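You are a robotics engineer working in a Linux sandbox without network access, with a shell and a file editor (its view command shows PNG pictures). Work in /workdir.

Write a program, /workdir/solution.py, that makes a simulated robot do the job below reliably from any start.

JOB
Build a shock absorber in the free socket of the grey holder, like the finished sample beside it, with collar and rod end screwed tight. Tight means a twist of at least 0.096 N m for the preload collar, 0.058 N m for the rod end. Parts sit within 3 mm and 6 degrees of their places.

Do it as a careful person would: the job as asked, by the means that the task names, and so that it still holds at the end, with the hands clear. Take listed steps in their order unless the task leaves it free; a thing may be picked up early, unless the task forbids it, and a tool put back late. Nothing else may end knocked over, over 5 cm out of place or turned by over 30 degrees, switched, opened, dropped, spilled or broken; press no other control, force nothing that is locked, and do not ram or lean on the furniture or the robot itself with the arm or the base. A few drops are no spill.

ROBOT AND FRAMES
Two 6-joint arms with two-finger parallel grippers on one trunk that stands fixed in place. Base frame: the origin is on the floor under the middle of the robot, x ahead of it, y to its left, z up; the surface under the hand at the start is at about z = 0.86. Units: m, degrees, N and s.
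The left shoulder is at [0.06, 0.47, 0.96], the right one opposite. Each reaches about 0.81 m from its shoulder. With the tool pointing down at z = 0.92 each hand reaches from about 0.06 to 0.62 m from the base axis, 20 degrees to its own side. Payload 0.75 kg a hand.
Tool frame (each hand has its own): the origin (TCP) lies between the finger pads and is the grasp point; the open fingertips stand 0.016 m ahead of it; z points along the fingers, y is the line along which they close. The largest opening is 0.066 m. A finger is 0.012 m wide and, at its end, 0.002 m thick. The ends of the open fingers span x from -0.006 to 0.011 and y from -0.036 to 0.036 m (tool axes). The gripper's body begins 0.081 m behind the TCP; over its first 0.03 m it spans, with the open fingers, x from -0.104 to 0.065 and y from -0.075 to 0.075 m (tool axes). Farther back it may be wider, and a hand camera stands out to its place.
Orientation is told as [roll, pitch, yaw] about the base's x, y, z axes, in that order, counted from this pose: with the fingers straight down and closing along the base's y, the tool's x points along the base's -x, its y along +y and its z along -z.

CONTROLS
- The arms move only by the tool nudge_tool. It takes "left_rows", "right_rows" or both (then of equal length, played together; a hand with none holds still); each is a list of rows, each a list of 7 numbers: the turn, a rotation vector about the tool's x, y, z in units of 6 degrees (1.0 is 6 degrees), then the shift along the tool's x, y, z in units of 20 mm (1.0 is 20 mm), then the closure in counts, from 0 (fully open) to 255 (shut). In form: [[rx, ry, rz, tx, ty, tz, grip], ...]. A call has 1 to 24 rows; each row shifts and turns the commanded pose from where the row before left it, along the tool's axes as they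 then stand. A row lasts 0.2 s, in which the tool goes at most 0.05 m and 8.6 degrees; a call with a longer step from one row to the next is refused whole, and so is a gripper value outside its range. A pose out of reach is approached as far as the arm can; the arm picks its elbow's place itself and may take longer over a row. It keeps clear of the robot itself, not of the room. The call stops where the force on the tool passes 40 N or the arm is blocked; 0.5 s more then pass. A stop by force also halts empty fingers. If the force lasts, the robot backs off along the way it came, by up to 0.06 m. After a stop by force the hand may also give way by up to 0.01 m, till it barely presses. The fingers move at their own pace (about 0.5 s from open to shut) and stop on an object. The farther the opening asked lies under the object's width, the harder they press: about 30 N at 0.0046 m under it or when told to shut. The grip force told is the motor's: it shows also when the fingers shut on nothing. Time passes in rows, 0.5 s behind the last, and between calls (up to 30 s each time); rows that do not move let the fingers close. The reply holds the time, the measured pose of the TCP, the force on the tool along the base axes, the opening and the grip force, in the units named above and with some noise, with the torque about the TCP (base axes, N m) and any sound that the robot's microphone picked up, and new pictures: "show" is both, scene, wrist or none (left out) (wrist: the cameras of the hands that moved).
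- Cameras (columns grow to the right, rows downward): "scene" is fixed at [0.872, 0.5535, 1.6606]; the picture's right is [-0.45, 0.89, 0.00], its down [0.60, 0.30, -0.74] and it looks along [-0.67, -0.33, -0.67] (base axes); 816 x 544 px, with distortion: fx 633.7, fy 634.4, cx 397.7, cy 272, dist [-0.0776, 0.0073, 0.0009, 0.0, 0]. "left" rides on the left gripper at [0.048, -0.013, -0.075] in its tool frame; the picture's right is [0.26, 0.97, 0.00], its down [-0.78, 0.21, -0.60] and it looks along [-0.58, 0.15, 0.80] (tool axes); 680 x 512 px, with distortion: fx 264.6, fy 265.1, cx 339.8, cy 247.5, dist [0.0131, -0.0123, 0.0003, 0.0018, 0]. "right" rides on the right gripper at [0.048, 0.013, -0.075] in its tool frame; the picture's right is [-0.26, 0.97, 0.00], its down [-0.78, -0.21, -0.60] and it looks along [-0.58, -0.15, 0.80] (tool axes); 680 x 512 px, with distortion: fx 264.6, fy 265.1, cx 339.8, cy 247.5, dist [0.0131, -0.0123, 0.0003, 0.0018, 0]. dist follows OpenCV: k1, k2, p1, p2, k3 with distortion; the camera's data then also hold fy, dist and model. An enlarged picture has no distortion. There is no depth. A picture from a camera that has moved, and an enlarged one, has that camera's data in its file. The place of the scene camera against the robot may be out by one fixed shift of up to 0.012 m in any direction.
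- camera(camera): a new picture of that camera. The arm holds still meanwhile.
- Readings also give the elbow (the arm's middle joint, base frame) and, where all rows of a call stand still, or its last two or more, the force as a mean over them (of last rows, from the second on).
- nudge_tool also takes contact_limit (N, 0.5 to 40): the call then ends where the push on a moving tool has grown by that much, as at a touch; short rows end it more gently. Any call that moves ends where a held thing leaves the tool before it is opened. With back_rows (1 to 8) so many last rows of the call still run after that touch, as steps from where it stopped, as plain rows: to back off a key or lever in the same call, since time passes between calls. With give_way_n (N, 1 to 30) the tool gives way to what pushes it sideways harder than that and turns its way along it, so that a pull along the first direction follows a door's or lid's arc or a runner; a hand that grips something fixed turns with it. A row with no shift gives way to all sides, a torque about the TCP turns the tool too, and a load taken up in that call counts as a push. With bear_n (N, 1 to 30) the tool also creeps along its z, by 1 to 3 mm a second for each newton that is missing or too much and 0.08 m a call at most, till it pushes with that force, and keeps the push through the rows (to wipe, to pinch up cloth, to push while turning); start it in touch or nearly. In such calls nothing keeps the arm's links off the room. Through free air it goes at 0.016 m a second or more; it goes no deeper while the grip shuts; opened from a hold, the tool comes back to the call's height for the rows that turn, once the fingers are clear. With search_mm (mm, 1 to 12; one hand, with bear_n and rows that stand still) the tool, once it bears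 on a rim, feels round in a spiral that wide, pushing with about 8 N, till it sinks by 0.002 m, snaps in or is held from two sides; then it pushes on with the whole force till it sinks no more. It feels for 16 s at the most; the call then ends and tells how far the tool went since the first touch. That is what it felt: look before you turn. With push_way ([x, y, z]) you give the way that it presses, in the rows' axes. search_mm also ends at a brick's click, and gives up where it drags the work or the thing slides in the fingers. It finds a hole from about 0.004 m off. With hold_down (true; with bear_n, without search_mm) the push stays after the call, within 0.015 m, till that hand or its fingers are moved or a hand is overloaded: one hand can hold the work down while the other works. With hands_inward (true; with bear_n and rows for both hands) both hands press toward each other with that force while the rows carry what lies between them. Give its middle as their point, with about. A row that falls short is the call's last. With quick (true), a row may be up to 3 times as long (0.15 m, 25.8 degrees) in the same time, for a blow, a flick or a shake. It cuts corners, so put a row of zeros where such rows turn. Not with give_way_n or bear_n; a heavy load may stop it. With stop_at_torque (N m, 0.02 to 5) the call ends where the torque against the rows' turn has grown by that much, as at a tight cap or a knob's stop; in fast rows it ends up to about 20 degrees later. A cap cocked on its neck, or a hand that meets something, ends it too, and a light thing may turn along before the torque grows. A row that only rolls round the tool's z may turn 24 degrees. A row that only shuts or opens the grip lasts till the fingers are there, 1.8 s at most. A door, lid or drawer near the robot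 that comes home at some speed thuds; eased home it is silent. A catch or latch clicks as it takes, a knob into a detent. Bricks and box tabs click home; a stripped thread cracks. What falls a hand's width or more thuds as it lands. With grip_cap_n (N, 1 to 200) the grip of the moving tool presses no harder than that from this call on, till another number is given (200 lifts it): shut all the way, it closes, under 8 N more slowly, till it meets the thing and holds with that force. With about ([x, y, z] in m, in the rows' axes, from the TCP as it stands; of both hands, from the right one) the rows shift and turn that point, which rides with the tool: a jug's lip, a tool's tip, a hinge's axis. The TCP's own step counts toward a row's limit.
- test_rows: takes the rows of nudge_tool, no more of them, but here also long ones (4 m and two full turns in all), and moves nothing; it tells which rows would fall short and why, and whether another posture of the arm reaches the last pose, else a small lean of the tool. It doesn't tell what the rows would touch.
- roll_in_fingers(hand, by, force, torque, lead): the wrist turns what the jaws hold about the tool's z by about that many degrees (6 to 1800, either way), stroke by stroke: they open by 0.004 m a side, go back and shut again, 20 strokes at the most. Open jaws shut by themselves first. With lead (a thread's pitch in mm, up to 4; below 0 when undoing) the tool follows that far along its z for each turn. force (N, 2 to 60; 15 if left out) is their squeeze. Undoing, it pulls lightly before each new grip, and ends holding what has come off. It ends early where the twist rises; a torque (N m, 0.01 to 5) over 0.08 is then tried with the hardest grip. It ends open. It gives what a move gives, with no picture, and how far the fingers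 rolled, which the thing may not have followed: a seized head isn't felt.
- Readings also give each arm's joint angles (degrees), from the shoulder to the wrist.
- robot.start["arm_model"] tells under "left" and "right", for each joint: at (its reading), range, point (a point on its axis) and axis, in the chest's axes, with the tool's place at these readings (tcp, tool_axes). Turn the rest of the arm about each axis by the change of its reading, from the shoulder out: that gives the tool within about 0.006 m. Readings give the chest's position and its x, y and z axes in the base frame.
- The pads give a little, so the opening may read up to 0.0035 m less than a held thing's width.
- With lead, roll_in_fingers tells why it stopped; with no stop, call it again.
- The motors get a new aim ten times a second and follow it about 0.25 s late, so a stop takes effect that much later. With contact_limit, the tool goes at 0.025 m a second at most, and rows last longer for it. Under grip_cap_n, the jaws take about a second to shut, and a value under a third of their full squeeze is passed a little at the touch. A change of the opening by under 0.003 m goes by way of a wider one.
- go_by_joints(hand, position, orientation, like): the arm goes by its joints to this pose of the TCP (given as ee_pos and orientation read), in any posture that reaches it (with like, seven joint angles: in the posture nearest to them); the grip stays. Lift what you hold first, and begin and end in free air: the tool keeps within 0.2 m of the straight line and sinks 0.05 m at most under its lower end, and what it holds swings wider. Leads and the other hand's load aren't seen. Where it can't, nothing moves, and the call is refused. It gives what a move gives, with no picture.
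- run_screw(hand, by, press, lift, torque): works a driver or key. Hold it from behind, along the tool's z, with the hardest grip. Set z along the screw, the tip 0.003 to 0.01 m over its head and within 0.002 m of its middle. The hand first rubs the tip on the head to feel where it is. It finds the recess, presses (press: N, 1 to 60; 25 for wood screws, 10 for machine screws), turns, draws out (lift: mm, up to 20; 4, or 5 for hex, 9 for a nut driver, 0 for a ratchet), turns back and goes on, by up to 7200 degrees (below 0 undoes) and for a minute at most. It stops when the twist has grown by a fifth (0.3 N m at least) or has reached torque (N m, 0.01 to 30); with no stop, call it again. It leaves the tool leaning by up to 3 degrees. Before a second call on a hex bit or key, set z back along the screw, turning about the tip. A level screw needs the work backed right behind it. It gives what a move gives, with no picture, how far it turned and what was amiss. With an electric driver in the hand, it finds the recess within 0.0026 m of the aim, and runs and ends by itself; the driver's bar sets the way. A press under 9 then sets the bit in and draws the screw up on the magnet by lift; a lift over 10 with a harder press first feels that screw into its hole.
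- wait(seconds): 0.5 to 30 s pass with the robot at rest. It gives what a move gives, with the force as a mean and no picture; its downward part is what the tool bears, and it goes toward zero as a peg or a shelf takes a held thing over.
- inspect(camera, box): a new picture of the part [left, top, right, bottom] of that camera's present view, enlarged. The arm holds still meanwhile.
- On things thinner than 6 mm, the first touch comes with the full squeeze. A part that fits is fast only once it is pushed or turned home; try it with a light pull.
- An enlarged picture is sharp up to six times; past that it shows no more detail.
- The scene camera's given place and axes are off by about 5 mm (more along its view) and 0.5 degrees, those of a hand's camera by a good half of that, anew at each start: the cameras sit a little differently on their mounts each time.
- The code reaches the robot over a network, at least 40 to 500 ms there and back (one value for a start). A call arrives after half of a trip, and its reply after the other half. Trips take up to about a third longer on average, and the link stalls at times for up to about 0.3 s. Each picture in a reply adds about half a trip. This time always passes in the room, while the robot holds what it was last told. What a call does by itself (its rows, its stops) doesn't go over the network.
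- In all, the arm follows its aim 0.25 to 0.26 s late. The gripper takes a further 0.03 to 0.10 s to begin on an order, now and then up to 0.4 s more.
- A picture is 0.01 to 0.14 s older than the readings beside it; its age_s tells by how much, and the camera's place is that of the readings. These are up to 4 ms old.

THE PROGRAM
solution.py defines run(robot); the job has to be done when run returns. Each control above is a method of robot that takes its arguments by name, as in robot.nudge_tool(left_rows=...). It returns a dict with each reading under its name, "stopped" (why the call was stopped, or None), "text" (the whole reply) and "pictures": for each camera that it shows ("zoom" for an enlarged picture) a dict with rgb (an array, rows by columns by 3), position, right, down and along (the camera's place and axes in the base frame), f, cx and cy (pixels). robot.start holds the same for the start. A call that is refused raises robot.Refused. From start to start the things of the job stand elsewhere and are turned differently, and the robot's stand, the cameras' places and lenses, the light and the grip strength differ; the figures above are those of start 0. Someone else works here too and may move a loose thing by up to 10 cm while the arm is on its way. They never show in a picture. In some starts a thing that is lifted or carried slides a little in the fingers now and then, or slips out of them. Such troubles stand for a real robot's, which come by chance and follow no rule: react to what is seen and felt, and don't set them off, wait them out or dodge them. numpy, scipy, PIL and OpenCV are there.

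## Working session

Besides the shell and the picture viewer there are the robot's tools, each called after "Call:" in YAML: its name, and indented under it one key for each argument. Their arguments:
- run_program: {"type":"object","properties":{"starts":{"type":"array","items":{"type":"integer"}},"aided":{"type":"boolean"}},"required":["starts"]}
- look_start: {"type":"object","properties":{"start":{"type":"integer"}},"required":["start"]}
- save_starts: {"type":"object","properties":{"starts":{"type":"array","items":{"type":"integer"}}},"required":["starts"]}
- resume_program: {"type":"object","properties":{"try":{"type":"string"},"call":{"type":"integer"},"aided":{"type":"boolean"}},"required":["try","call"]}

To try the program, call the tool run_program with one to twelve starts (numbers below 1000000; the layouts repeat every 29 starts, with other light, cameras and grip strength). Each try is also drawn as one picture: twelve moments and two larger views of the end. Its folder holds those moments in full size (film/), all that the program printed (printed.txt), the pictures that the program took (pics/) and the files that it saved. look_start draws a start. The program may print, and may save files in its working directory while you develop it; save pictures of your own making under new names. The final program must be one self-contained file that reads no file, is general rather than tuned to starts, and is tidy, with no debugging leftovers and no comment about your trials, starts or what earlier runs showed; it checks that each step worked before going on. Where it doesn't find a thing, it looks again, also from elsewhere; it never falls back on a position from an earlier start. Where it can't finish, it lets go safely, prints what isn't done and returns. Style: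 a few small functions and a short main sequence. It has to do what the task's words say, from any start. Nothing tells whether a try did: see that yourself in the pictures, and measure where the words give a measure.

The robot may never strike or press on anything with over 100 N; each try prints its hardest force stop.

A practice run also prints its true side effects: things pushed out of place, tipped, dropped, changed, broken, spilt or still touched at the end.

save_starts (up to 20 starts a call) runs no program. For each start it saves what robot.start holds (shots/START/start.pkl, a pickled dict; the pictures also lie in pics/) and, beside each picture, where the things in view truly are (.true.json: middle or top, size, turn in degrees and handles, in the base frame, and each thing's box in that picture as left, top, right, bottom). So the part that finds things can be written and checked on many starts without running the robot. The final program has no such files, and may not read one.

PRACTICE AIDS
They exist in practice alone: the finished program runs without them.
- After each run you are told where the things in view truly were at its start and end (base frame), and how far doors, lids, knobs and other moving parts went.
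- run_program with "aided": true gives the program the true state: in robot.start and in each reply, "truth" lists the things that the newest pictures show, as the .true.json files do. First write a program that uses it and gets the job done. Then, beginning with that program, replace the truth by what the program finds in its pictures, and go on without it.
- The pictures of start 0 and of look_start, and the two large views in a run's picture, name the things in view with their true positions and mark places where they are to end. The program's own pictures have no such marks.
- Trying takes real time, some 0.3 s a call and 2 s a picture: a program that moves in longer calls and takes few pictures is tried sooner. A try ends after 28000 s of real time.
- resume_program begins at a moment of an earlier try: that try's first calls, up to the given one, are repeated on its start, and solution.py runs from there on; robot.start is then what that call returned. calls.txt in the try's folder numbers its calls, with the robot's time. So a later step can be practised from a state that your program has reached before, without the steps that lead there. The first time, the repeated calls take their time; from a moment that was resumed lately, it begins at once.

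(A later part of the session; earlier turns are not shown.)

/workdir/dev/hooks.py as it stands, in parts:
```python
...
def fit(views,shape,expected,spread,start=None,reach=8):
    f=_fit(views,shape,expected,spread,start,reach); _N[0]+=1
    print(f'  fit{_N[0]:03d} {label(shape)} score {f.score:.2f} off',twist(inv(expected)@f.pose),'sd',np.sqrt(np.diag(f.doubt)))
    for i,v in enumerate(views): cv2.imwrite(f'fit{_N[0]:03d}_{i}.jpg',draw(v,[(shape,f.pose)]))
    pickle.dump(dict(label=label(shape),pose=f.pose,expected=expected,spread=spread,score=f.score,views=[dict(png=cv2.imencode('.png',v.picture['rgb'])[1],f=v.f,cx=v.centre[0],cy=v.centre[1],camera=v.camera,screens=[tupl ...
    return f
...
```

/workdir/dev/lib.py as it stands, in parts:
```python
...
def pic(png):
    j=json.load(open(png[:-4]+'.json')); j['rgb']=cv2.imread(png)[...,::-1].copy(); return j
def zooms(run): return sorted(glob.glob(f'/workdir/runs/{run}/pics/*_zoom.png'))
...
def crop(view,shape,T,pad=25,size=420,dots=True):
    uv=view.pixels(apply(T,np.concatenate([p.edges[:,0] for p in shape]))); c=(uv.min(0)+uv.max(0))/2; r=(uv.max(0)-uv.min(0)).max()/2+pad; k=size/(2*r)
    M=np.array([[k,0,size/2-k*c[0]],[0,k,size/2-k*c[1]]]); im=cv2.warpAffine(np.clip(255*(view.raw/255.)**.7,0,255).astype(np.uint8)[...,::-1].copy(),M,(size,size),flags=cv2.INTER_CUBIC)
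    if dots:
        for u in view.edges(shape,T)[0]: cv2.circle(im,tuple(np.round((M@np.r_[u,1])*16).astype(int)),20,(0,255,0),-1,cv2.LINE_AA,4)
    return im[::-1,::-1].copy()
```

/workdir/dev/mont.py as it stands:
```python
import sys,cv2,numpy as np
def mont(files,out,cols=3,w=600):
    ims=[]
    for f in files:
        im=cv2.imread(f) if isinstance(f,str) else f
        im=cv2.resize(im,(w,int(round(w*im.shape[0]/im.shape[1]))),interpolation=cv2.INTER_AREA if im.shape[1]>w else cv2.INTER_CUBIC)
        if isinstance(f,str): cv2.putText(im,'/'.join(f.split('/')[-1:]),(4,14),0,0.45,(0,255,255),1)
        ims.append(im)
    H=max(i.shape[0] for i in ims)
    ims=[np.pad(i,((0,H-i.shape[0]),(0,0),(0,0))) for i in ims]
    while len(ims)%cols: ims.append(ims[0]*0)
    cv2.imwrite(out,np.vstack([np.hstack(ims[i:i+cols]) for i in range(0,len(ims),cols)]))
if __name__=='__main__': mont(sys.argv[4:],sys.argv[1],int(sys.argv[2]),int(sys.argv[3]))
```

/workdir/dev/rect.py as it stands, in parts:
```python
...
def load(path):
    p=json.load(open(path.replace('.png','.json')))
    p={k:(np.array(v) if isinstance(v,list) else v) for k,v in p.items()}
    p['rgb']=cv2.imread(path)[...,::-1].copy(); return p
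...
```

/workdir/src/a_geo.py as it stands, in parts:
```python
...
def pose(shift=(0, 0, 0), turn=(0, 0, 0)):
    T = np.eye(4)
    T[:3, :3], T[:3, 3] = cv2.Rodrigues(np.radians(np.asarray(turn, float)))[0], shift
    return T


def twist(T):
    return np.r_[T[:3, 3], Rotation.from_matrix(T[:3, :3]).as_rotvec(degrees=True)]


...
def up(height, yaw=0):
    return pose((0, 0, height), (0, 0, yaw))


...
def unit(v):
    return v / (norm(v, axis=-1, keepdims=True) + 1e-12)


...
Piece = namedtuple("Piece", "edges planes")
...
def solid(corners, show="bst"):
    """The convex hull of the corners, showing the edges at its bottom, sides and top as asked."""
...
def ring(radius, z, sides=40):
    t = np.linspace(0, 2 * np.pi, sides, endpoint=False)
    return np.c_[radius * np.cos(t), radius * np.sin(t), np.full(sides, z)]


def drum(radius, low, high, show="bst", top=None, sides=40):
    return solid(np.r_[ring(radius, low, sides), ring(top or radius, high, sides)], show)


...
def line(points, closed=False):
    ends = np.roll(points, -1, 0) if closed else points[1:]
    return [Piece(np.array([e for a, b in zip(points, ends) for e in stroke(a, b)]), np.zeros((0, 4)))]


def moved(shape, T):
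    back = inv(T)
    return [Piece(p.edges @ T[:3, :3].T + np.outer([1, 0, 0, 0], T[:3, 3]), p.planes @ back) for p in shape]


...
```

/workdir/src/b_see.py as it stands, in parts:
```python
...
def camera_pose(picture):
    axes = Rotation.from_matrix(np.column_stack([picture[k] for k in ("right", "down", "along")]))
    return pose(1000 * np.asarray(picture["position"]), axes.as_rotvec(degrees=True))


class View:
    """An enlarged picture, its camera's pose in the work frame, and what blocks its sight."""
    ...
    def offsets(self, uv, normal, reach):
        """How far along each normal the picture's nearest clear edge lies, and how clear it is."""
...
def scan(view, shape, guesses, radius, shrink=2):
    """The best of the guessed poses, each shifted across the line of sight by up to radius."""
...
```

```bash
cd /workdir && python3 dev/mont.py view/a.png 4 420 $(for n in 017 018 019 020 025 026 027 028 029 030 031 032; do echo runs/012_start9/fit${n}_0.jpg; done); grep -E "fit[0-9]|---" runs/012_start9/printed.txt | cut -c1-50 | sed -n 13,40p
```

```text
--- preload collar right 45 55 5 0.279344081878662
  fit013 COLLAR score 0.65 off [ 1.39 -0.95  1.28 
  fit014 COLLAR score 0.66 off [-0.05 -0.23  0.04 
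  fit015 COLLAR score 0.70 off [ 0.27 -0.25  0.89 
  fit016 COLLAR score 0.67 off [-0.36 -0.12  1.28 
--- bump stop right 35 50 10 0.3300049304962158
  fit017 STOP score 0.62 off [ 0.59 -0.44  1.42 -0
  fit018 STOP score 0.55 off [-0.02 -0.39  0.42 -0
  fit019 STOP score 0.28 off [ 2.39 -0.41  0.62 -0
  fit020 STOP score 0.55 off [-1.84 -2.05  1.49  0
--- shock spring left 35 -65 -25 0.290151834487915
  fit021 SPRING score 0.49 off [-0.28 -0.83  3.33 
  fit022 SPRING score 0.50 off [-0.13 -0.24  0.08 
  fit023 SPRING score 0.57 off [-0.66  0.62  0.56 
  fit024 SPRING score 0.51 off [ 1.02 -0.54  1.34 
--- spring cup left 35 -45 -55 0.3213624954223633
  fit025 CUP score 0.62 off [-1.07  0.28  2.43  0.
  fit026 CUP score 0.48 off [-0.11  0.1   0.28  0.
  fit027 CUP score 0.35 off [ 0.17  1.13  0.1   0.
  fit028 CUP score 0.57 off [-1.25 -0.85  2.7  -0.
--- rod end right 40 45 25 0.31715965270996094
  fit029 ROD_END score 0.72 off [-3.08  3.01  0.75
  fit030 ROD_END score 0.48 off [ 0.32 -0.38  0.94
  fit031 ROD_END score 0.68 off [ 1.44  0.49  0.72
  fit032 ROD_END score 0.62 off [ 1.1   1.61  0.46
--- shock body left 35 -55 -55
  fit033 BODY score 0.67 off [-0.1   1.2   1.37  0
  fit034 BODY score 0.63 off [-0.35  0.17  0.36 -0
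```

View /workdir/view/a.png

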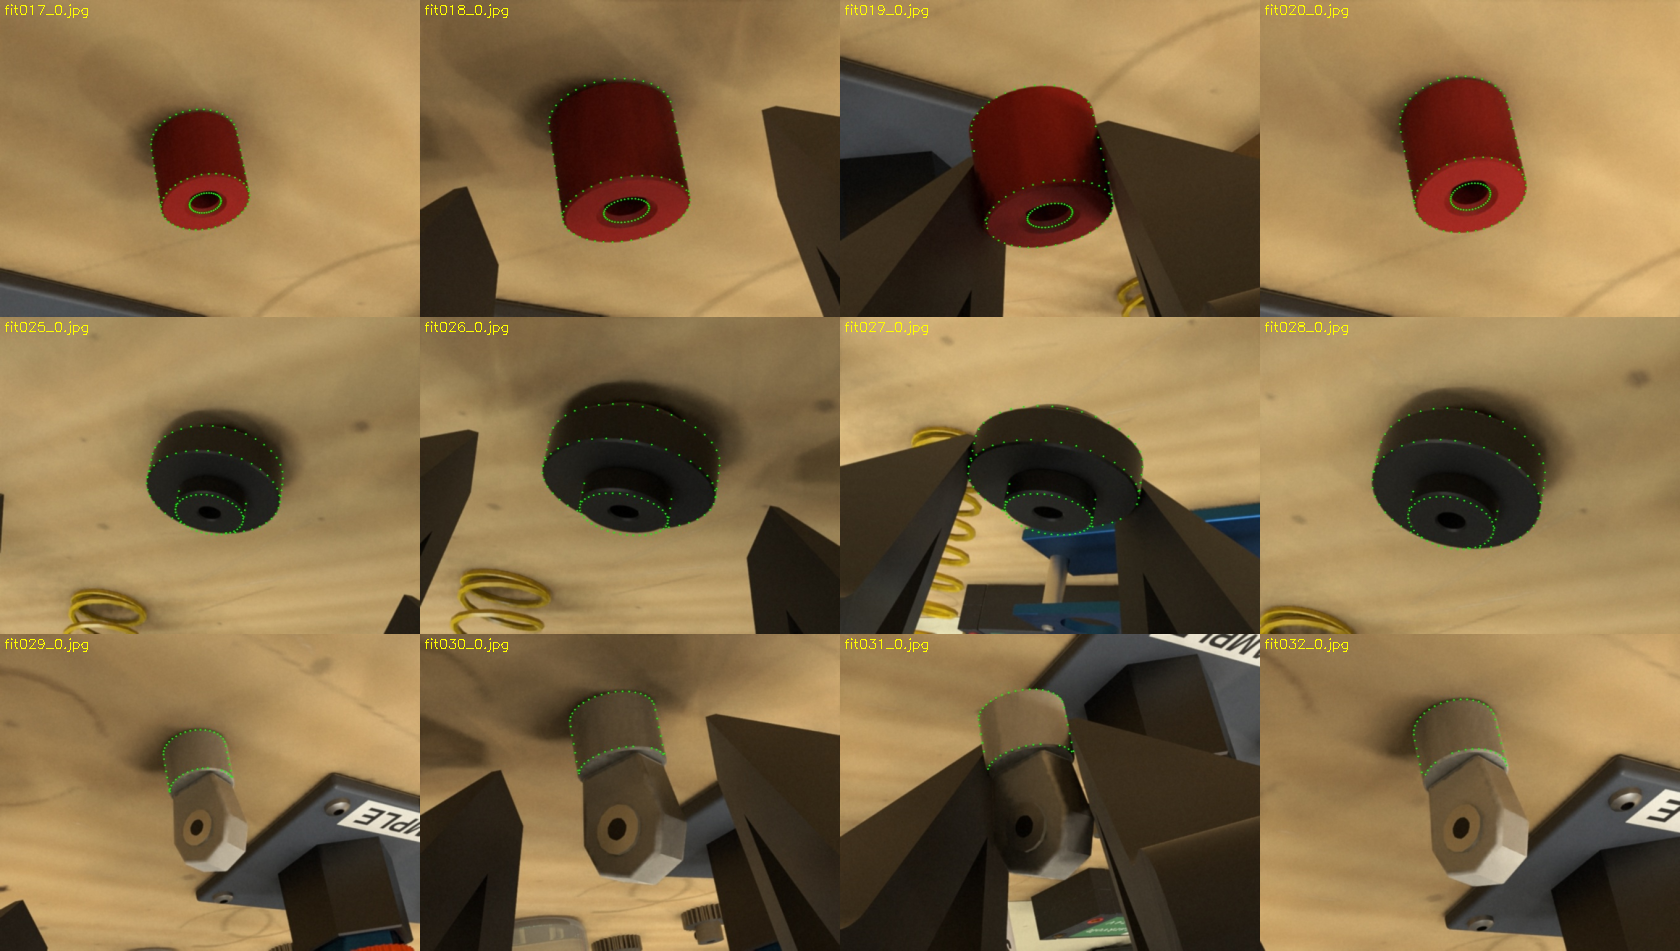

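```bash
cd /workdir && python3 dev/mont.py view/a.png 3 560 $(for s in 9 3; do for n in 021 022 023; do echo runs/012_start$s/fit${n}_0.jpg; done; done); ls runs/012_start9/pics | grep png | tr '\n' ' '; python3 - <<'EOF'
import json,glob
for s in (3,9):
    j=json.load(open(glob.glob(f'/workdir/shots/{s}/pics/*scene*.true.json')[0]))
    print([(t['name'],t['yaw']) for t in j if t['name'] in('shock spring','rod end')])
EOF
```

```text
000_left.png 000_right.png 000_scene.png 005_zoom.png 006_zoom.png 008_zoom.png 011_zoom.png 013_zoom.png 015_zoom.png 020_zoom.png 021_zoom.png 023_zoom.png 026_zoom.png 028_zoom.png 030_zoom.png 033_zoom.png 035_zoom.png 044_zoom.png 045_zoom.png 051_zoom.png 053_zoom.png 056_zoom.png 067_zoom.png 068_zoom.png 074_zoom.png 078_zoom.png 081_zoom.png 095_zoom.png 096_zoom.png 102_zoom.png 104_zoom.png 107_zoom.png 115_zoom.png 116_zoom.png 122_zoom.png 126_zoom.png 128_zoom.png 142_zoom.png 143_zoom.png 148_zoom.png 152_zoom.png 154_zoom.png 161_zoom.png 163_zoom.png 164_zoom.png 177_zoom.png Traceback (most recent call last):
  File "<stdin>", line 4, in <module>
TypeError: string indices must be integers, not 'str'
```

View /workdir/view/a.png

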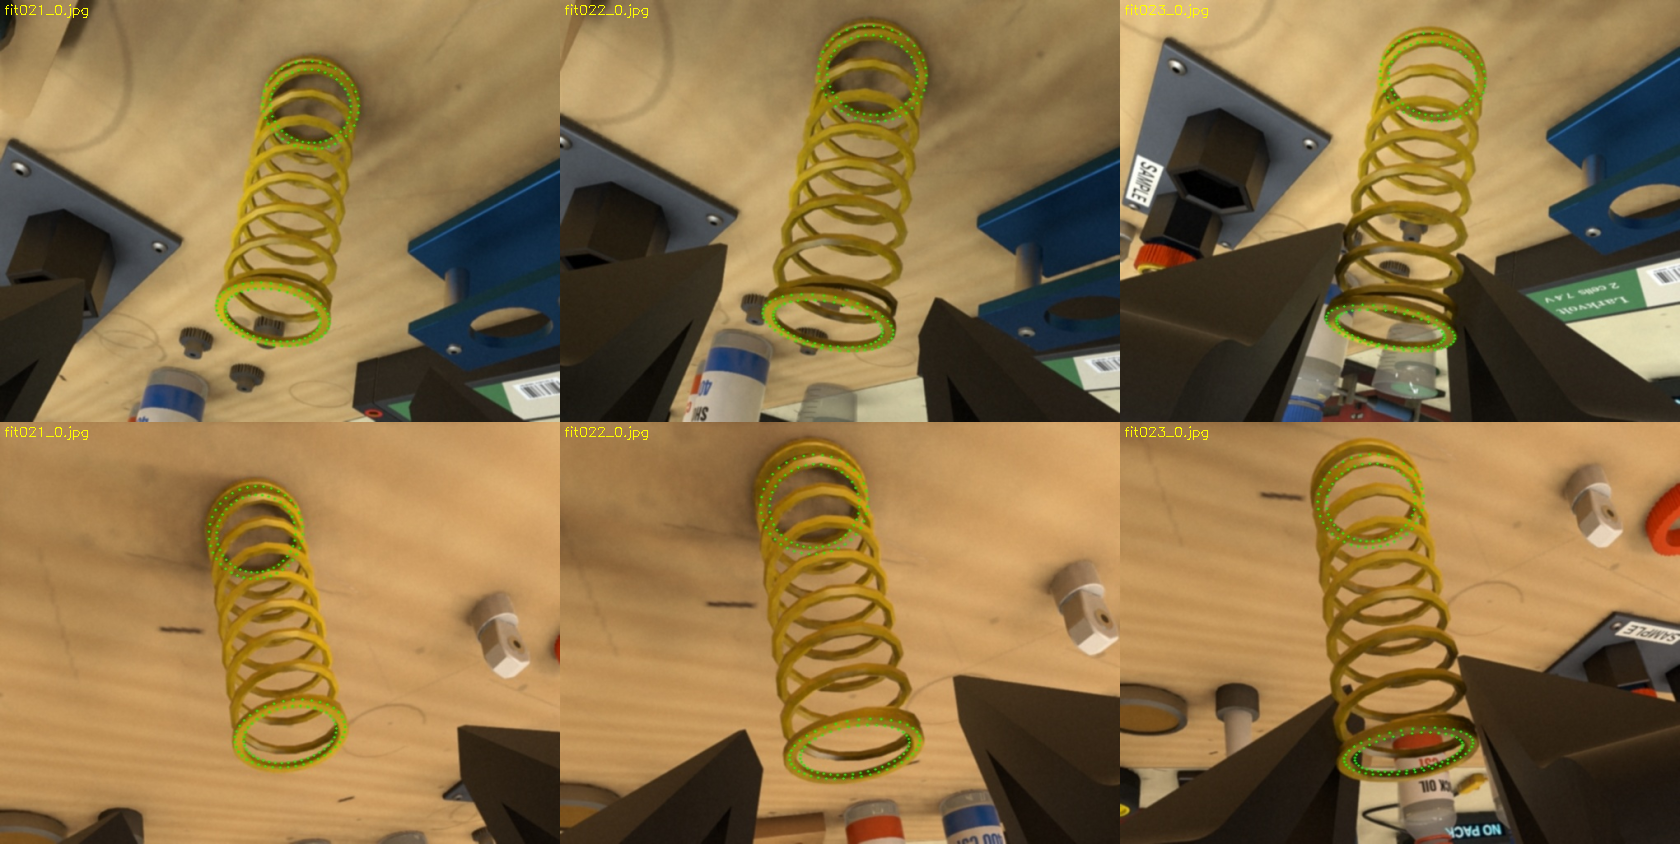

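```bash
cd /workdir && cat > dev/bundle.py <<'EOF'
from lib import *
from scipy.spatial import cKDTree
def bundle(model,P,free,obs,rounds=6,reach=(4,1.5),spread=(20,20,20,6,6,10),prior=None,quiet=False):
    """model(P)->shape ; obs: list of [view,pose,(model override)]"""
    P=dict(P); P0=dict(P)
    for r in np.geomspace(*reach,rounds):
        H=np.zeros((len(free),)*2); g=np.zeros(len(free)); sc=[]; cache={}
        for o in obs:
            view,T=o[:2]; m=o[2] if len(o)>2 else model
            if m not in cache: cache[m]=m(P),[m({**P,k:P[k]+.03}) for k in free]
            shape,pert=cache[m]
            f=fit([view],shape,T,spread,reach=max(r,1.6)); o[1]=T=f.pose; sc.append(f.score)
            uv,n,pull=view.edges(shape,T); off,clear=view.offsets(uv,n,r)
            J=np.zeros((len(uv),len(free)))
            for j,s in enumerate(pert):
                u2,n2,_=view.edges(s,T); d,i=cKDTree(np.c_[u2,3*n2[:,0]*n2[:,1],3*n2[:,0]**2]).query(np.c_[uv,3*n[:,0]*n[:,1],3*n[:,0]**2])
                v=((u2[i]-uv)*n2[i]).sum(1)*np.sign((n2[i]*n).sum(1)); J[:,j]=np.where(abs(v)<3,v/.03,0)*(d<3)
            w=clear/np.hypot(1,off/(.3*r)); A=np.r_[pull*w[:,None],np.diag(1/np.array(spread,float))]; B=np.r_[J*w[:,None],np.zeros((6,len(free)))]; y=np.r_[off*w,np.zeros(6)]
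            Q=np.linalg.qr(A)[0]; B=B-Q@(Q.T@B); H+=B.T@B; g+=B.T@y
        lam=np.array([1/(prior or {}).get(k,1.)**2 for k in free])
        d=np.linalg.solve(H+np.diag(lam),g-lam*np.array([P[k]-P0[k] for k in free]))
        for k,x in zip(free,d): P[k]+=x
        if not quiet: print('r %.1f score %.3f'%(r,np.mean(sc)),' '.join('%s=%.2f'%(k,P[k]) for k in free))
    print('sd',' '.join('%s=%.2f'%(k,s) for k,s in zip(free,np.sqrt(np.diag(inv(H+np.diag(lam)))))),'\nscores',np.array(sc))
    return P
def wire(path,radius,sides=18):
    edges=[]
    for a,b in zip(path,path[1:]):
        along=unit(b-a); u=unit(np.cross(along,[0,0,1])); v=np.cross(along,u)
        n=lambda k: u*np.cos(k*2*np.pi/sides)+v*np.sin(k*2*np.pi/sides)
        edges+=[[(a+b)/2+radius*n(k),along,n(k-.5),n(k+.5)] for k in range(sides)]
    return [Piece(np.array(edges),np.zeros((0,4)))]
EOF
cat > dev/v2.py <<'EOF'
from bundle import *
def spring(P,hand=1):
    t=np.linspace(0,1,150); a=hand*2*np.pi*P['n']*(t-.5)
    s=wire(np.c_[P['R']*np.cos(a),P['R']*np.sin(a),P['z0']+(P['z1']-P['z0'])*t],P['w'])
    for lo,hi in ((0,P['h']),(65-P['h'],65)):
        s+=[Piece(drum(P['ro'],lo,hi)[0].edges,np.zeros((0,4)))]+line(ring(P['ri'],hi),True)
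    return s
P=dict(n=7,R=11.5,z0=3,z1=62,w=1,h=2,ro=12.5,ri=10.5)
obs=[]
for s,ns in ((9,(67,68,74,78)),):
    tr={t['name']:t for t in pickle.load(open(f'/workdir/shots/{s}/start.pkl','rb')).get('truth',[])} or {t['name']:t for t in json.load(open(f'/workdir/shots/{s}/pics/000_scene.true.json'))['things']}
    c=1000*np.array(tr['shock spring']['centre']); c[2]=860; print(tr['shock spring']['yaw'])
    for n in ns:
        p=pic(f'/workdir/runs/012_start{s}/pics/{n:03d}_zoom.png'); v=View(p,camera_pose(p)); v.raw=p['rgb']
        best=None
        for hand in (1,-1):
          for nn in (6.5,7,7.5):
            sh=spring({**P,'n':nn},hand)
            base=pose(c+[0,0,40*(n==74)]); ax=unit(v.camera[:3,3]-c)
            T=scan(v,sh,[base@pose(ax*d)@up(0,y) for y in range(0,360,30) for d in (-8,0,8)],25)
            f=fit([v],sh,T,[5,5,5,3,3,20]); print(n,hand,nn,'%.2f'%f.score,twist(inv(base)@f.pose))
            if best is None or f.score>best[0]: best=f.score,sh,f.pose
        obs.append([v,best[2],best[1]])
mont([crop(v,sh,T,size=560) for v,T,sh in obs],'/workdir/view/a.png',4,420)
EOF
cd dev && python3 v2.py
```

```text
53.0
67 1 6.5 0.22 [-10.93  15.68  -1.06  -0.27  -0.49 -60.33]
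67 1 7 0.18 [-10.96  16.26  -1.14  -0.27  -0.27   0.  ]
67 1 7.5 0.23 [-10.9   15.68  -1.06  -0.57   0.3  119.85]
67 -1 6.5 0.21 [-11.28  16.07  -1.14  -0.42   0.81 180.  ]
67 -1 7 0.25 [-11.46  15.6   -0.93  -0.59  -0.2   30.  ]
67 -1 7.5 0.20 [-10.56  15.05  -0.91  -0.24  -0.43 -60.  ]
68 1 6.5 0.00 [-4.53 -1.78 -6.35  0.    0.    0.  ]
68 1 7 0.00 [-4.53 -1.78 -6.35  0.    0.    0.  ]
68 1 7.5 0.00 [-4.53 -1.78 -6.35  0.    0.    0.  ]
68 -1 6.5 0.00 [-4.53 -1.78 -6.35  0.    0.    0.  ]
68 -1 7 0.00 [-4.53 -1.78 -6.35  0.    0.    0.  ]
68 -1 7.5 0.00 [-4.53 -1.78 -6.35  0.    0.    0.  ]
74 1 6.5 0.00 [ 5.04  5.73 -2.4   0.    0.    0.  ]
74 1 7 0.00 [ 5.04  5.73 -2.4   0.    0.    0.  ]
74 1 7.5 0.00 [ 5.04  5.73 -2.4   0.    0.    0.  ]
74 -1 6.5 0.00 [ 5.04  5.73 -2.4   0.    0.    0.  ]
74 -1 7 0.00 [ 5.04  5.73 -2.4   0.    0.    0.  ]
74 -1 7.5 0.00 [ 5.04  5.73 -2.4   0.    0.    0.  ]
78 1 6.5 0.40 [ 2.59 -5.6   2.96 -1.78 -0.76 10.51]
78 1 7 0.69 [  0.59  -3.33   3.87  -0.9   -0.22 -44.13]
78 1 7.5 0.41 [  -0.32   -1.76    2.94   -0.62    0.72 -124.47]
78 -1 6.5 0.40 [ 0.66 -3.29  3.79 -0.73  0.12  7.58]
78 -1 7 0.44 [   0.53   -3.22    3.98   -0.59   -0.97 -128.6 ]
78 -1 7.5 0.40 [  1.09  -2.84   3.85  -0.12  -0.56 -90.26]
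```

View /workdir/view/a.png

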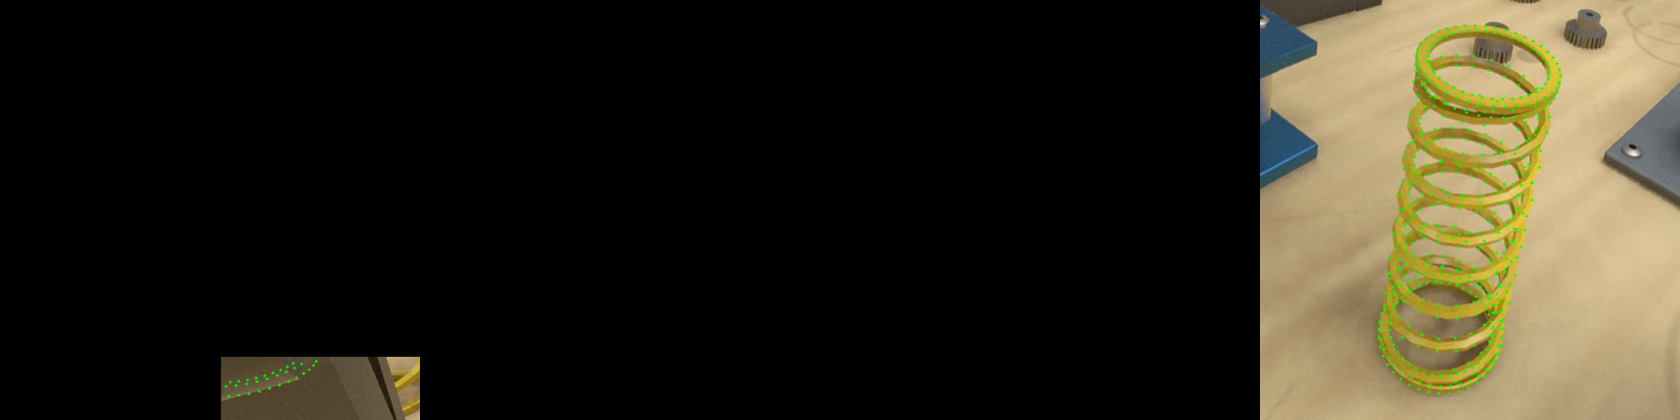

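```bash
cd /workdir && cat >> dev/bundle.py <<'EOF'
def part_views(s,n):
    """picture used for fitNNN in run 012 (matched by appearance)"""
    ref=cv2.resize(cv2.imread(f'/workdir/runs/012_start{s}/fit{n:03d}_0.jpg'),(64,48),interpolation=cv2.INTER_AREA).astype(float)
    f=min(zooms(f'012_start{s}'),key=lambda z:abs(cv2.resize(cv2.imread(z),(64,48),interpolation=cv2.INTER_AREA)-ref).mean())
    p=pic(f); v=View(p,camera_pose(p)); v.raw=p['rgb']; return v
def true_things(s): return {t['name']:t for t in json.load(open(f'/workdir/shots/{s}/pics/000_scene.true.json'))['things']}
def gather(name,shape,ns,yaws=(0,),starts=(3,9)):
    obs=[]
    for s in starts:
        t=true_things(s)[name]; c=1000*np.array(t['centre']); c[2]=860
        for i,n in enumerate(ns):
            v=part_views(s,n); base=pose(c+[0,0,40*(i==2)]); ax=unit(v.camera[:3,3]-c)
            T=scan(v,shape,[base@pose(ax*d)@up(0,y+t['yaw']) for y in yaws for d in (-8,-4,0,4,8)],20)
            f=fit([v],shape,T,[5,5,5,3,3,20]); f=fit([v],shape,f.pose,[5,5,5,3,3,20]); print(s,n,'%.2f'%f.score,twist(inv(base@up(0,t['yaw']))@f.pose)); obs.append([v,f.pose])
    return obs
EOF
cat > dev/v2.py <<'EOF'
from bundle import *
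def spring(P,hand=1):
    t=np.linspace(0,1,85); a=hand*2*np.pi*P['n']*(t-.5)
    s=wire(np.c_[P['R']*np.cos(a),P['R']*np.sin(a),P['z0']+(P['z1']-P['z0'])*t],P['w'])
    for lo,hi in ((0,P['h']),(65-P['h'],65)):
        s+=[Piece(drum(P['ro'],lo,hi)[0].edges,np.zeros((0,4)))]+line(ring(P['ri'],hi),True)
    return s
P=dict(n=7,R=11.5,z0=3,z1=62,w=1,h=2,ro=12.5,ri=10.5)
obs=gather('shock spring',spring(P),(21,22,23,24),range(0,360,30))
P=bundle(spring,P,['R','z0','z1','w','h','ro','ri'],obs)
mont([crop(v,spring(P),T,size=560) for v,T in obs],'/workdir/view/a.png',4,420)
EOF
cd dev && time python3 v2.py
```

```text
3 21 0.52 [  -5.58   -0.73    1.3     1.03    1.4  -107.25]
3 22 0.48 [ -4.81  -1.97   1.2    1.54   0.67 -94.4 ]
3 23 0.33 [ -1.25  -1.77  -1.93  -0.44   0.99 -74.85]
3 24 0.47 [ -4.08  -0.59   1.5    1.45   0.75 -91.8 ]
9 21 0.56 [ -2.23  -2.12   4.45  -1.41   0.03 -95.68]
9 22 0.50 [  -1.65   -1.68    4.2    -1.11    0.06 -107.38]
9 23 0.52 [ -2.94  -1.36  -2.25  -1.17   0.88 -99.01]
9 24 0.48 [ -2.86  -4.49   4.3   -1.3    0.1  -96.88]
r 4.0 score 0.490 R=11.67 z0=3.06 z1=61.92 w=1.01 h=2.00 ro=12.59 ri=10.51
r 3.3 score 0.573 R=11.76 z0=3.05 z1=61.90 w=1.02 h=1.97 ro=12.65 ri=10.50
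r 2.7 score 0.620 R=11.80 z0=3.04 z1=61.90 w=1.03 h=1.94 ro=12.67 ri=10.48
r 2.2 score 0.632 R=11.82 z0=3.02 z1=61.91 w=1.03 h=1.93 ro=12.69 ri=10.47
r 1.8 score 0.645 R=11.84 z0=3.02 z1=61.93 w=1.04 h=1.92 ro=12.71 ri=10.46
r 1.5 score 0.641 R=11.85 z0=3.02 z1=61.95 w=1.04 h=1.92 ro=12.72 ri=10.45
sd R=0.02 z0=0.07 z1=0.06 w=0.01 h=0.03 ro=0.02 ri=0.02 
scores [0.67 0.69 0.34 0.68 0.71 0.65 0.71 0.68]
real	0m12.300s
user	0m11.766s
sys	0m0.368s
```

View /workdir/view/a.png

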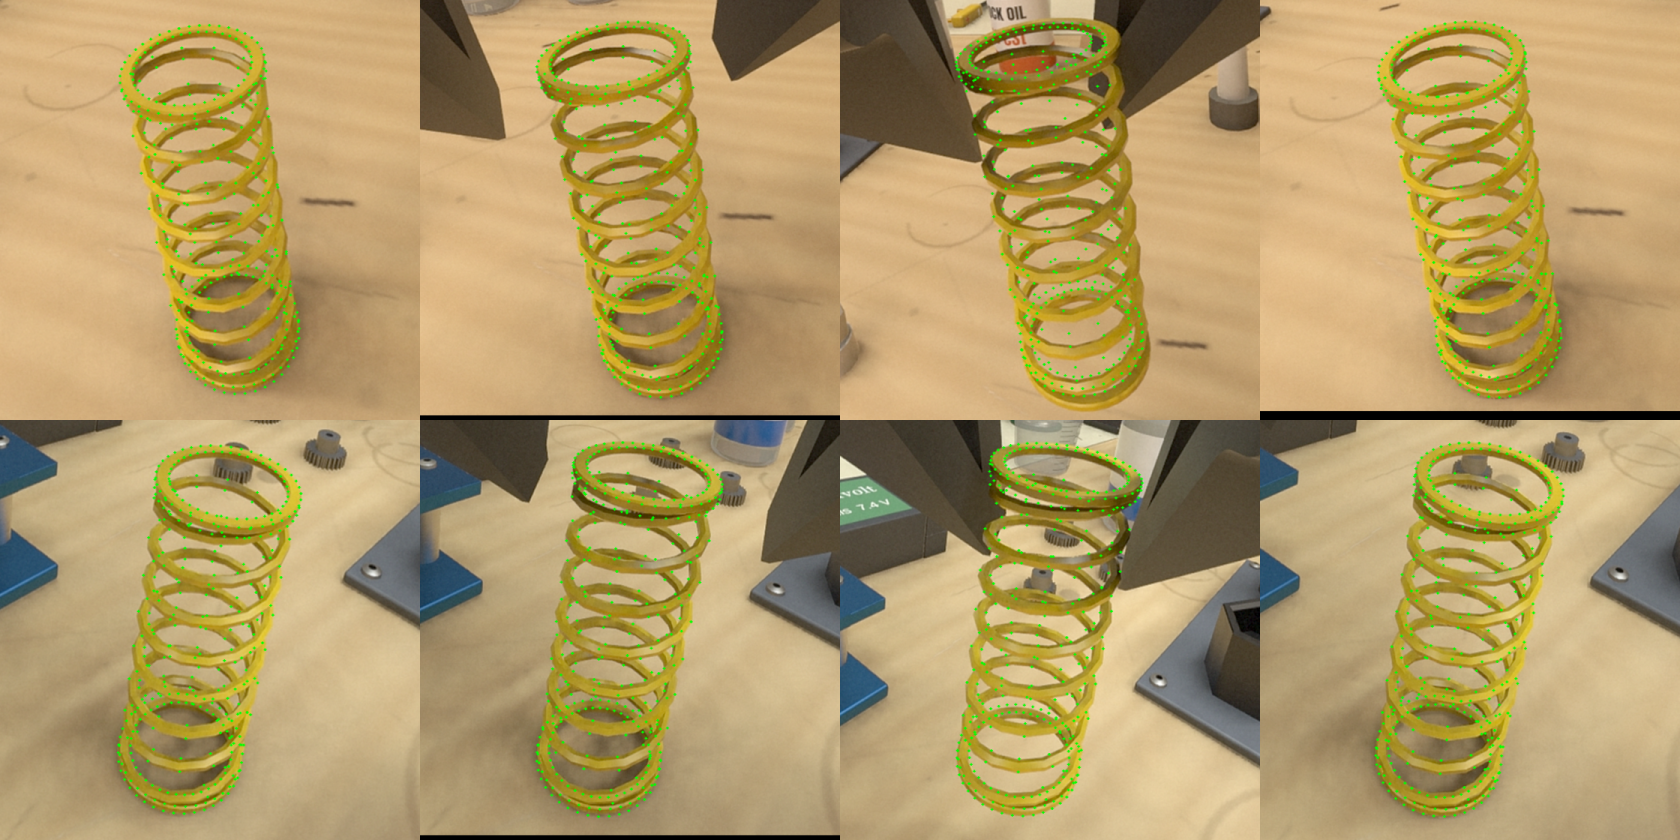

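```bash
cd /workdir && cat > dev/v3.py <<'EOF'
from bundle import *
def cup(P): return drum(9.5,0,P['a'],"")+drum(13.5,P['a'],P['b'])+drum(P['r'],P['b'],P['c'],"st")+line(ring(P['hole'],P['c'],16),True)
P=dict(a=4,b=9.6,c=14,r=6.8,hole=2.2)
obs=gather('spring cup',cup(P),(25,26,27,28))
P=bundle(cup,P,['a','b','r','hole'],obs,rounds=8,reach=(6,1.5))
ims=[crop(v,cup(P),T) for v,T in obs]
def stop(P): return drum(7,0,P['h'])+line(ring(P['r'],P['h'],20),True)+[Piece(p.edges,p.planes) for p in line(ring(P['hole'],P['h']-P['d'],16),True)]
P=dict(h=12,r=3.4,hole=2.3,d=1)
obs=gather('bump stop',stop(P),(17,18,19,20))
P=bundle(stop,P,['h','r','hole','d'],obs,rounds=8,reach=(6,1.5))
ims+=[crop(v,stop(P),T) for v,T in obs]
mont(ims,'/workdir/view/a.png',4,400)
EOF
cd dev && time python3 v3.py
```

```text
3 25 0.62 [ 6.76  1.9  -0.23  3.24  0.95 -3.14]
3 26 0.55 [ 7.68  0.56 -0.26  3.48  0.67  7.45]
3 27 0.59 [ 7.2   0.56 -4.7   1.07  0.44  9.55]
3 28 0.55 [ 7.22  1.26 -0.14  3.23  0.76  5.78]
9 25 0.65 [-2.01  1.85  2.6   1.52  1.2  -2.11]
9 26 0.53 [-2.53  1.74  2.86  1.54  1.35 14.5 ]
9 27 0.40 [-6.6   0.46  2.89  1.79  1.38  2.18]
9 28 0.64 [-8.23  1.77  3.31  0.74 -0.19 -1.4 ]
r 6.0 score 0.560 a=4.17 b=9.75 r=6.85 hole=2.21
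r 4.9 score 0.576 a=4.27 b=9.84 r=6.90 hole=2.22
r 4.0 score 0.607 a=4.36 b=9.91 r=6.95 hole=2.22
r 3.3 score 0.688 a=4.43 b=9.94 r=7.02 hole=2.22
r 2.7 score 0.811 a=4.46 b=9.95 r=7.05 hole=2.23
r 2.2 score 0.827 a=4.48 b=9.95 r=7.05 hole=2.23
r 1.8 score 0.830 a=4.49 b=9.96 r=7.05 hole=2.23
r 1.5 score 0.834 a=4.50 b=9.96 r=7.05 hole=2.23
sd a=0.03 b=0.02 r=0.01 hole=0.02 
scores [0.83 0.82 0.84 0.82 0.86 0.85 0.81 0.85]
3 17 0.76 [-5.92 -3.13  0.01 -1.43 -1.35 -3.13]
3 18 0.63 [ -6.43  -3.31  -0.23   0.63  -0.85 -48.15]
3 19 0.43 [ -7.05  -2.86   0.35   0.    -1.46 -22.62]
3 20 0.74 [-6.49 -5.37  0.13 -1.64 -1.31 -0.53]
9 17 0.75 [ 1.94  0.46 -8.39 -0.5  -1.46  3.57]
9 18 0.60 [  1.4    1.37  -8.05  -1.59  -2.44 -29.07]
9 19 0.49 [ 2.66  3.07 -7.42 -1.37 -2.23  6.61]
9 20 0.76 [  3.7    3.65  -8.26  -0.06  -1.53 -18.81]
r 6.0 score 0.610 h=11.95 r=3.44 hole=2.30 d=1.00
r 4.9 score 0.698 h=11.93 r=3.47 hole=2.30 d=1.00
r 4.0 score 0.714 h=11.93 r=3.48 hole=2.30 d=1.00
r 3.3 score 0.687 h=11.93 r=3.49 hole=2.30 d=1.00
r 2.7 score 0.691 h=11.92 r=3.50 hole=2.30 d=1.00
r 2.2 score 0.721 h=11.92 r=3.50 hole=2.30 d=1.00
r 1.8 score 0.724 h=11.91 r=3.51 hole=2.30 d=1.00
r 1.5 score 0.697 h=11.92 r=3.51 hole=2.30 d=1.00
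sd h=0.03 r=0.02 hole=1.00 d=1.00 
scores [0.79 0.58 0.64 0.77 0.75 0.63 0.66 0.75]
real	0m15.439s
user	0m15.180s
sys	0m0.269s
```

View /workdir/view/a.png

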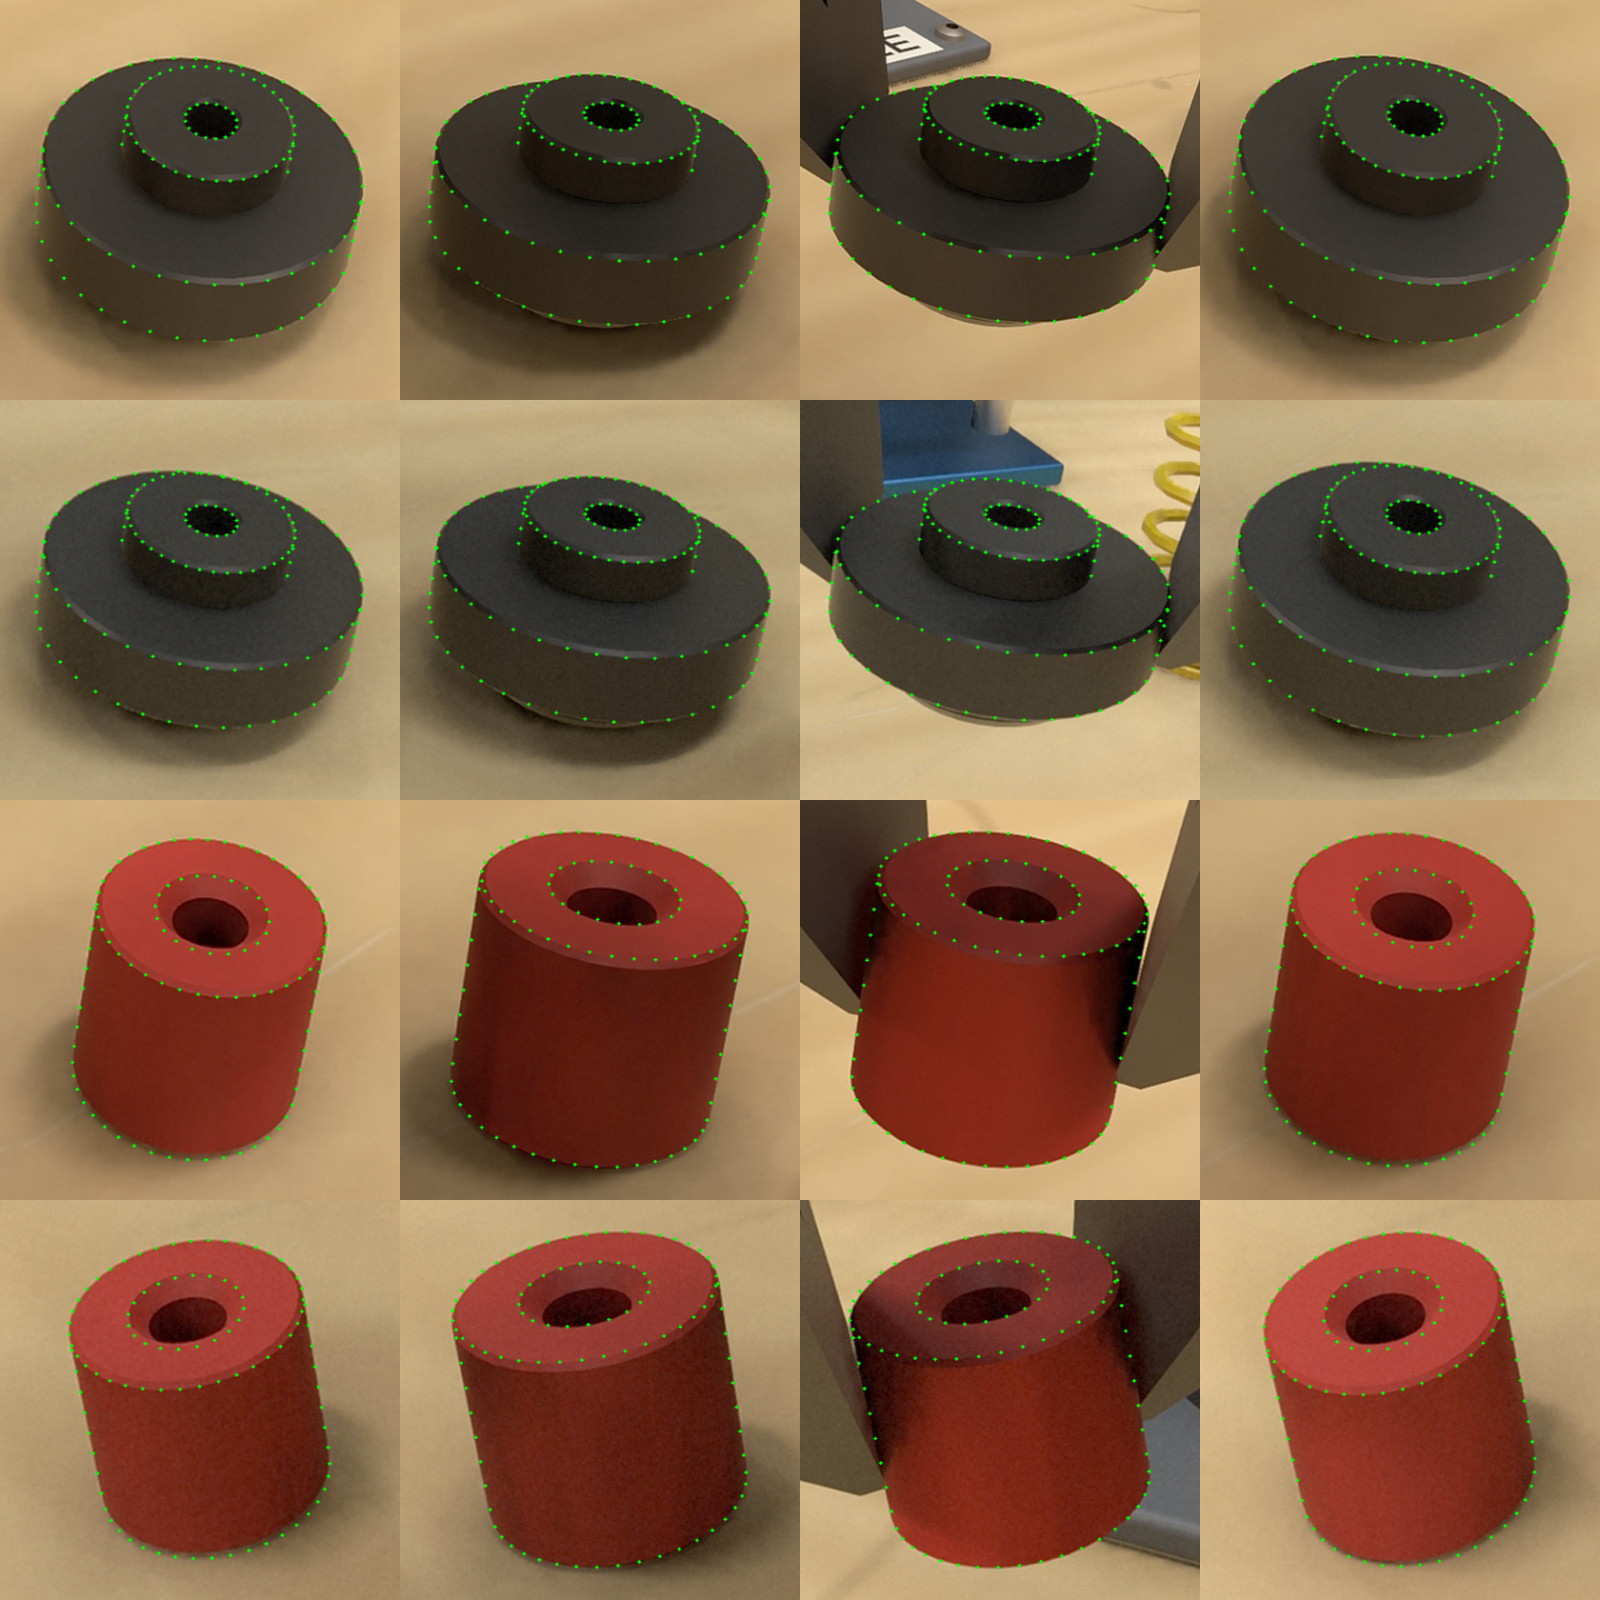

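```bash
cd /workdir && cat >> dev/bundle.py <<'EOF'
def lathe(*profile,show="bst",sides=40): return solid(np.concatenate([ring(r,z,sides) for r,z in profile]),show)
EOF
cat > dev/v3.py <<'EOF'
from bundle import *
def cup(P): return drum(P['sk'],0,P['a'],"b")+lathe((13.5-P['e'],P['a']),(13.5,P['a']+P['e']),(13.5,P['b']-P['e']),(13.5-P['e'],P['b']))+lathe((P['r'],P['b']),(P['r'],P['c']-P['e']),(P['r']-P['e'],P['c']),show="st")+line(ring(P['hole'],P['c'],16),True)
P=dict(a=4.3,b=10,c=14,r=7,hole=2.3,e=.3,sk=9.8)
obs=gather('spring cup',cup(P),(25,26,27,28))
P=bundle(cup,P,['a','b','r','hole','e','sk'],obs,rounds=6,reach=(3,1.5))
ims=[crop(v,cup(P),T) for v,T in obs][4:]
def stop(P): return lathe((7-P['e'],0),(7,P['e']),(7,P['h']-P['e']),(7-P['e'],P['h']))+line(ring(P['r'],P['h'],20),True)
P=dict(h=12,r=3.5,e=.4)
obs=gather('bump stop',stop(P),(17,18,19,20))
P=bundle(stop,P,['h','r','e'],obs,rounds=6,reach=(3,1.5))
ims+=[crop(v,stop(P),T) for v,T in obs][4:]
def rod(P):
    eye=[(x,side*y,z) for x in (-P['t'],P['t']) for side in (1,-1) for y,z in ((P['y0'],P['z0']),(P['y1'],P['z1']),(P['y2'],P['z2']),(0,26))]
    return drum(P['r'],0,P['z0'])+solid(np.unique(eye,axis=0),"st")+[p for x in (-1,1) for r in (P['r1'],P['r2']) for p in moved(line(ring(r,0,16),True),pose((x*P['tb'],0,P['ze']),(0,90,0)))]
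P=dict(t=3.5,y0=5,z0=9,y1=7,z1=19,y2=4.95,z2=23.95,r=6.5,r1=1.5,r2=3.6,tb=3.8,ze=19)
obs=gather('rod end',rod(P),(29,30,31,32),range(0,180,15))
P=bundle(rod,P,[k for k in P if k!='r'],obs,rounds=8,reach=(6,1.5))
ims+=[crop(v,rod(P),T) for v,T in obs]
mont(ims,'/workdir/view/a.png',4,400)
EOF
cd dev && time python3 v3.py | grep -v "^[39] [12][0-8]"
```

```text
r 3.0 score 0.568 a=4.13 b=10.02 r=7.01 hole=2.30 e=0.30 sk=9.81
r 2.6 score 0.650 a=4.07 b=10.03 r=7.00 hole=2.32 e=0.30 sk=9.83
r 2.3 score 0.652 a=4.03 b=10.03 r=7.01 hole=2.35 e=0.31 sk=9.85
r 2.0 score 0.654 a=4.00 b=10.02 r=7.01 hole=2.40 e=0.31 sk=9.87
r 1.7 score 0.669 a=3.99 b=10.01 r=7.01 hole=2.46 e=0.32 sk=9.89
r 1.5 score 0.683 a=3.98 b=10.01 r=7.01 hole=2.51 e=0.32 sk=9.90
sd a=0.02 b=0.01 r=0.01 hole=0.03 e=0.01 sk=0.06 
scores [0.67 0.66 0.74 0.66 0.65 0.68 0.76 0.64]
3 19 0.53 [-7.2  -1.33  1.19 -1.5  -1.48  7.53]
9 19 0.59 [ 2.72  1.12 -6.28 -0.88 -1.19 -6.43]
r 3.0 score 0.601 h=12.04 r=3.38 e=0.33
r 2.6 score 0.818 h=12.06 r=3.38 e=0.32
r 2.3 score 0.847 h=12.07 r=3.38 e=0.31
r 2.0 score 0.849 h=12.07 r=3.38 e=0.32
r 1.7 score 0.837 h=12.07 r=3.38 e=0.32
r 1.5 score 0.826 h=12.06 r=3.38 e=0.32
sd h=0.02 r=0.01 e=0.01 
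scores [0.77 0.91 0.85 0.72 0.92 0.91 0.86 0.67]
3 29 0.57 [ 6.68  0.11 -0.19  0.83 -0.21 88.38]
3 30 0.47 [ 6.99  0.56  0.01  0.36 -0.08 87.51]
3 31 0.34 [ 7.27  0.97  2.87 -1.68 -2.35 25.15]
3 32 0.53 [17.8  -0.33  0.66  1.03 -0.24 84.47]
9 29 0.56 [ 0.53 -1.83 -8.14  0.34 -0.17 90.75]
9 30 0.48 [ 1.87 -2.72 -6.97  0.03 -0.61 92.31]
9 31 0.43 [  3.04  -0.53 -10.79  -1.3   -1.62  94.34]
9 32 0.48 [ 3.99 -4.07 -8.09 -0.01 -0.3  92.08]
r 6.0 score 0.488 t=3.51 y0=4.93 z0=8.92 y1=6.87 z1=18.79 y2=5.02 z2=23.88 r1=1.56 r2=3.54 tb=3.82 ze=18.94
r 4.9 score 0.571 t=3.52 y0=4.87 z0=8.82 y1=6.81 z1=18.73 y2=5.04 z2=23.87 r1=1.57 r2=3.52 tb=3.86 ze=18.95
r 4.0 score 0.603 t=3.53 y0=4.84 z0=8.70 y1=6.78 z1=18.73 y2=5.04 z2=23.87 r1=1.57 r2=3.52 tb=3.87 ze=18.94
r 3.3 score 0.643 t=3.53 y0=4.84 z0=8.67 y1=6.76 z1=18.73 y2=5.04 z2=23.88 r1=1.57 r2=3.52 tb=3.87 ze=18.94
r 2.7 score 0.651 t=3.53 y0=4.85 z0=8.66 y1=6.76 z1=18.73 y2=5.05 z2=23.89 r1=1.57 r2=3.52 tb=3.88 ze=18.95
r 2.2 score 0.653 t=3.53 y0=4.85 z0=8.66 y1=6.76 z1=18.74 y2=5.05 z2=23.90 r1=1.57 r2=3.52 tb=3.88 ze=18.95
r 1.8 score 0.653 t=3.53 y0=4.85 z0=8.67 y1=6.76 z1=18.74 y2=5.06 z2=23.91 r1=1.57 r2=3.52 tb=3.88 ze=18.95
r 1.5 score 0.657 t=3.54 y0=4.85 z0=8.67 y1=6.76 z1=18.74 y2=5.06 z2=23.91 r1=1.57 r2=3.52 tb=3.88 ze=18.95
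sd t=0.02 y0=0.03 z0=0.02 y1=0.03 z1=0.05 y2=0.02 z2=0.03 r1=0.01 r2=0.02 tb=0.03 ze=0.03 
scores [0.78 0.69 0.35 0.74 0.73 0.67 0.63 0.67]
real	0m26.485s
user	0m25.937s
sys	0m0.400s
```

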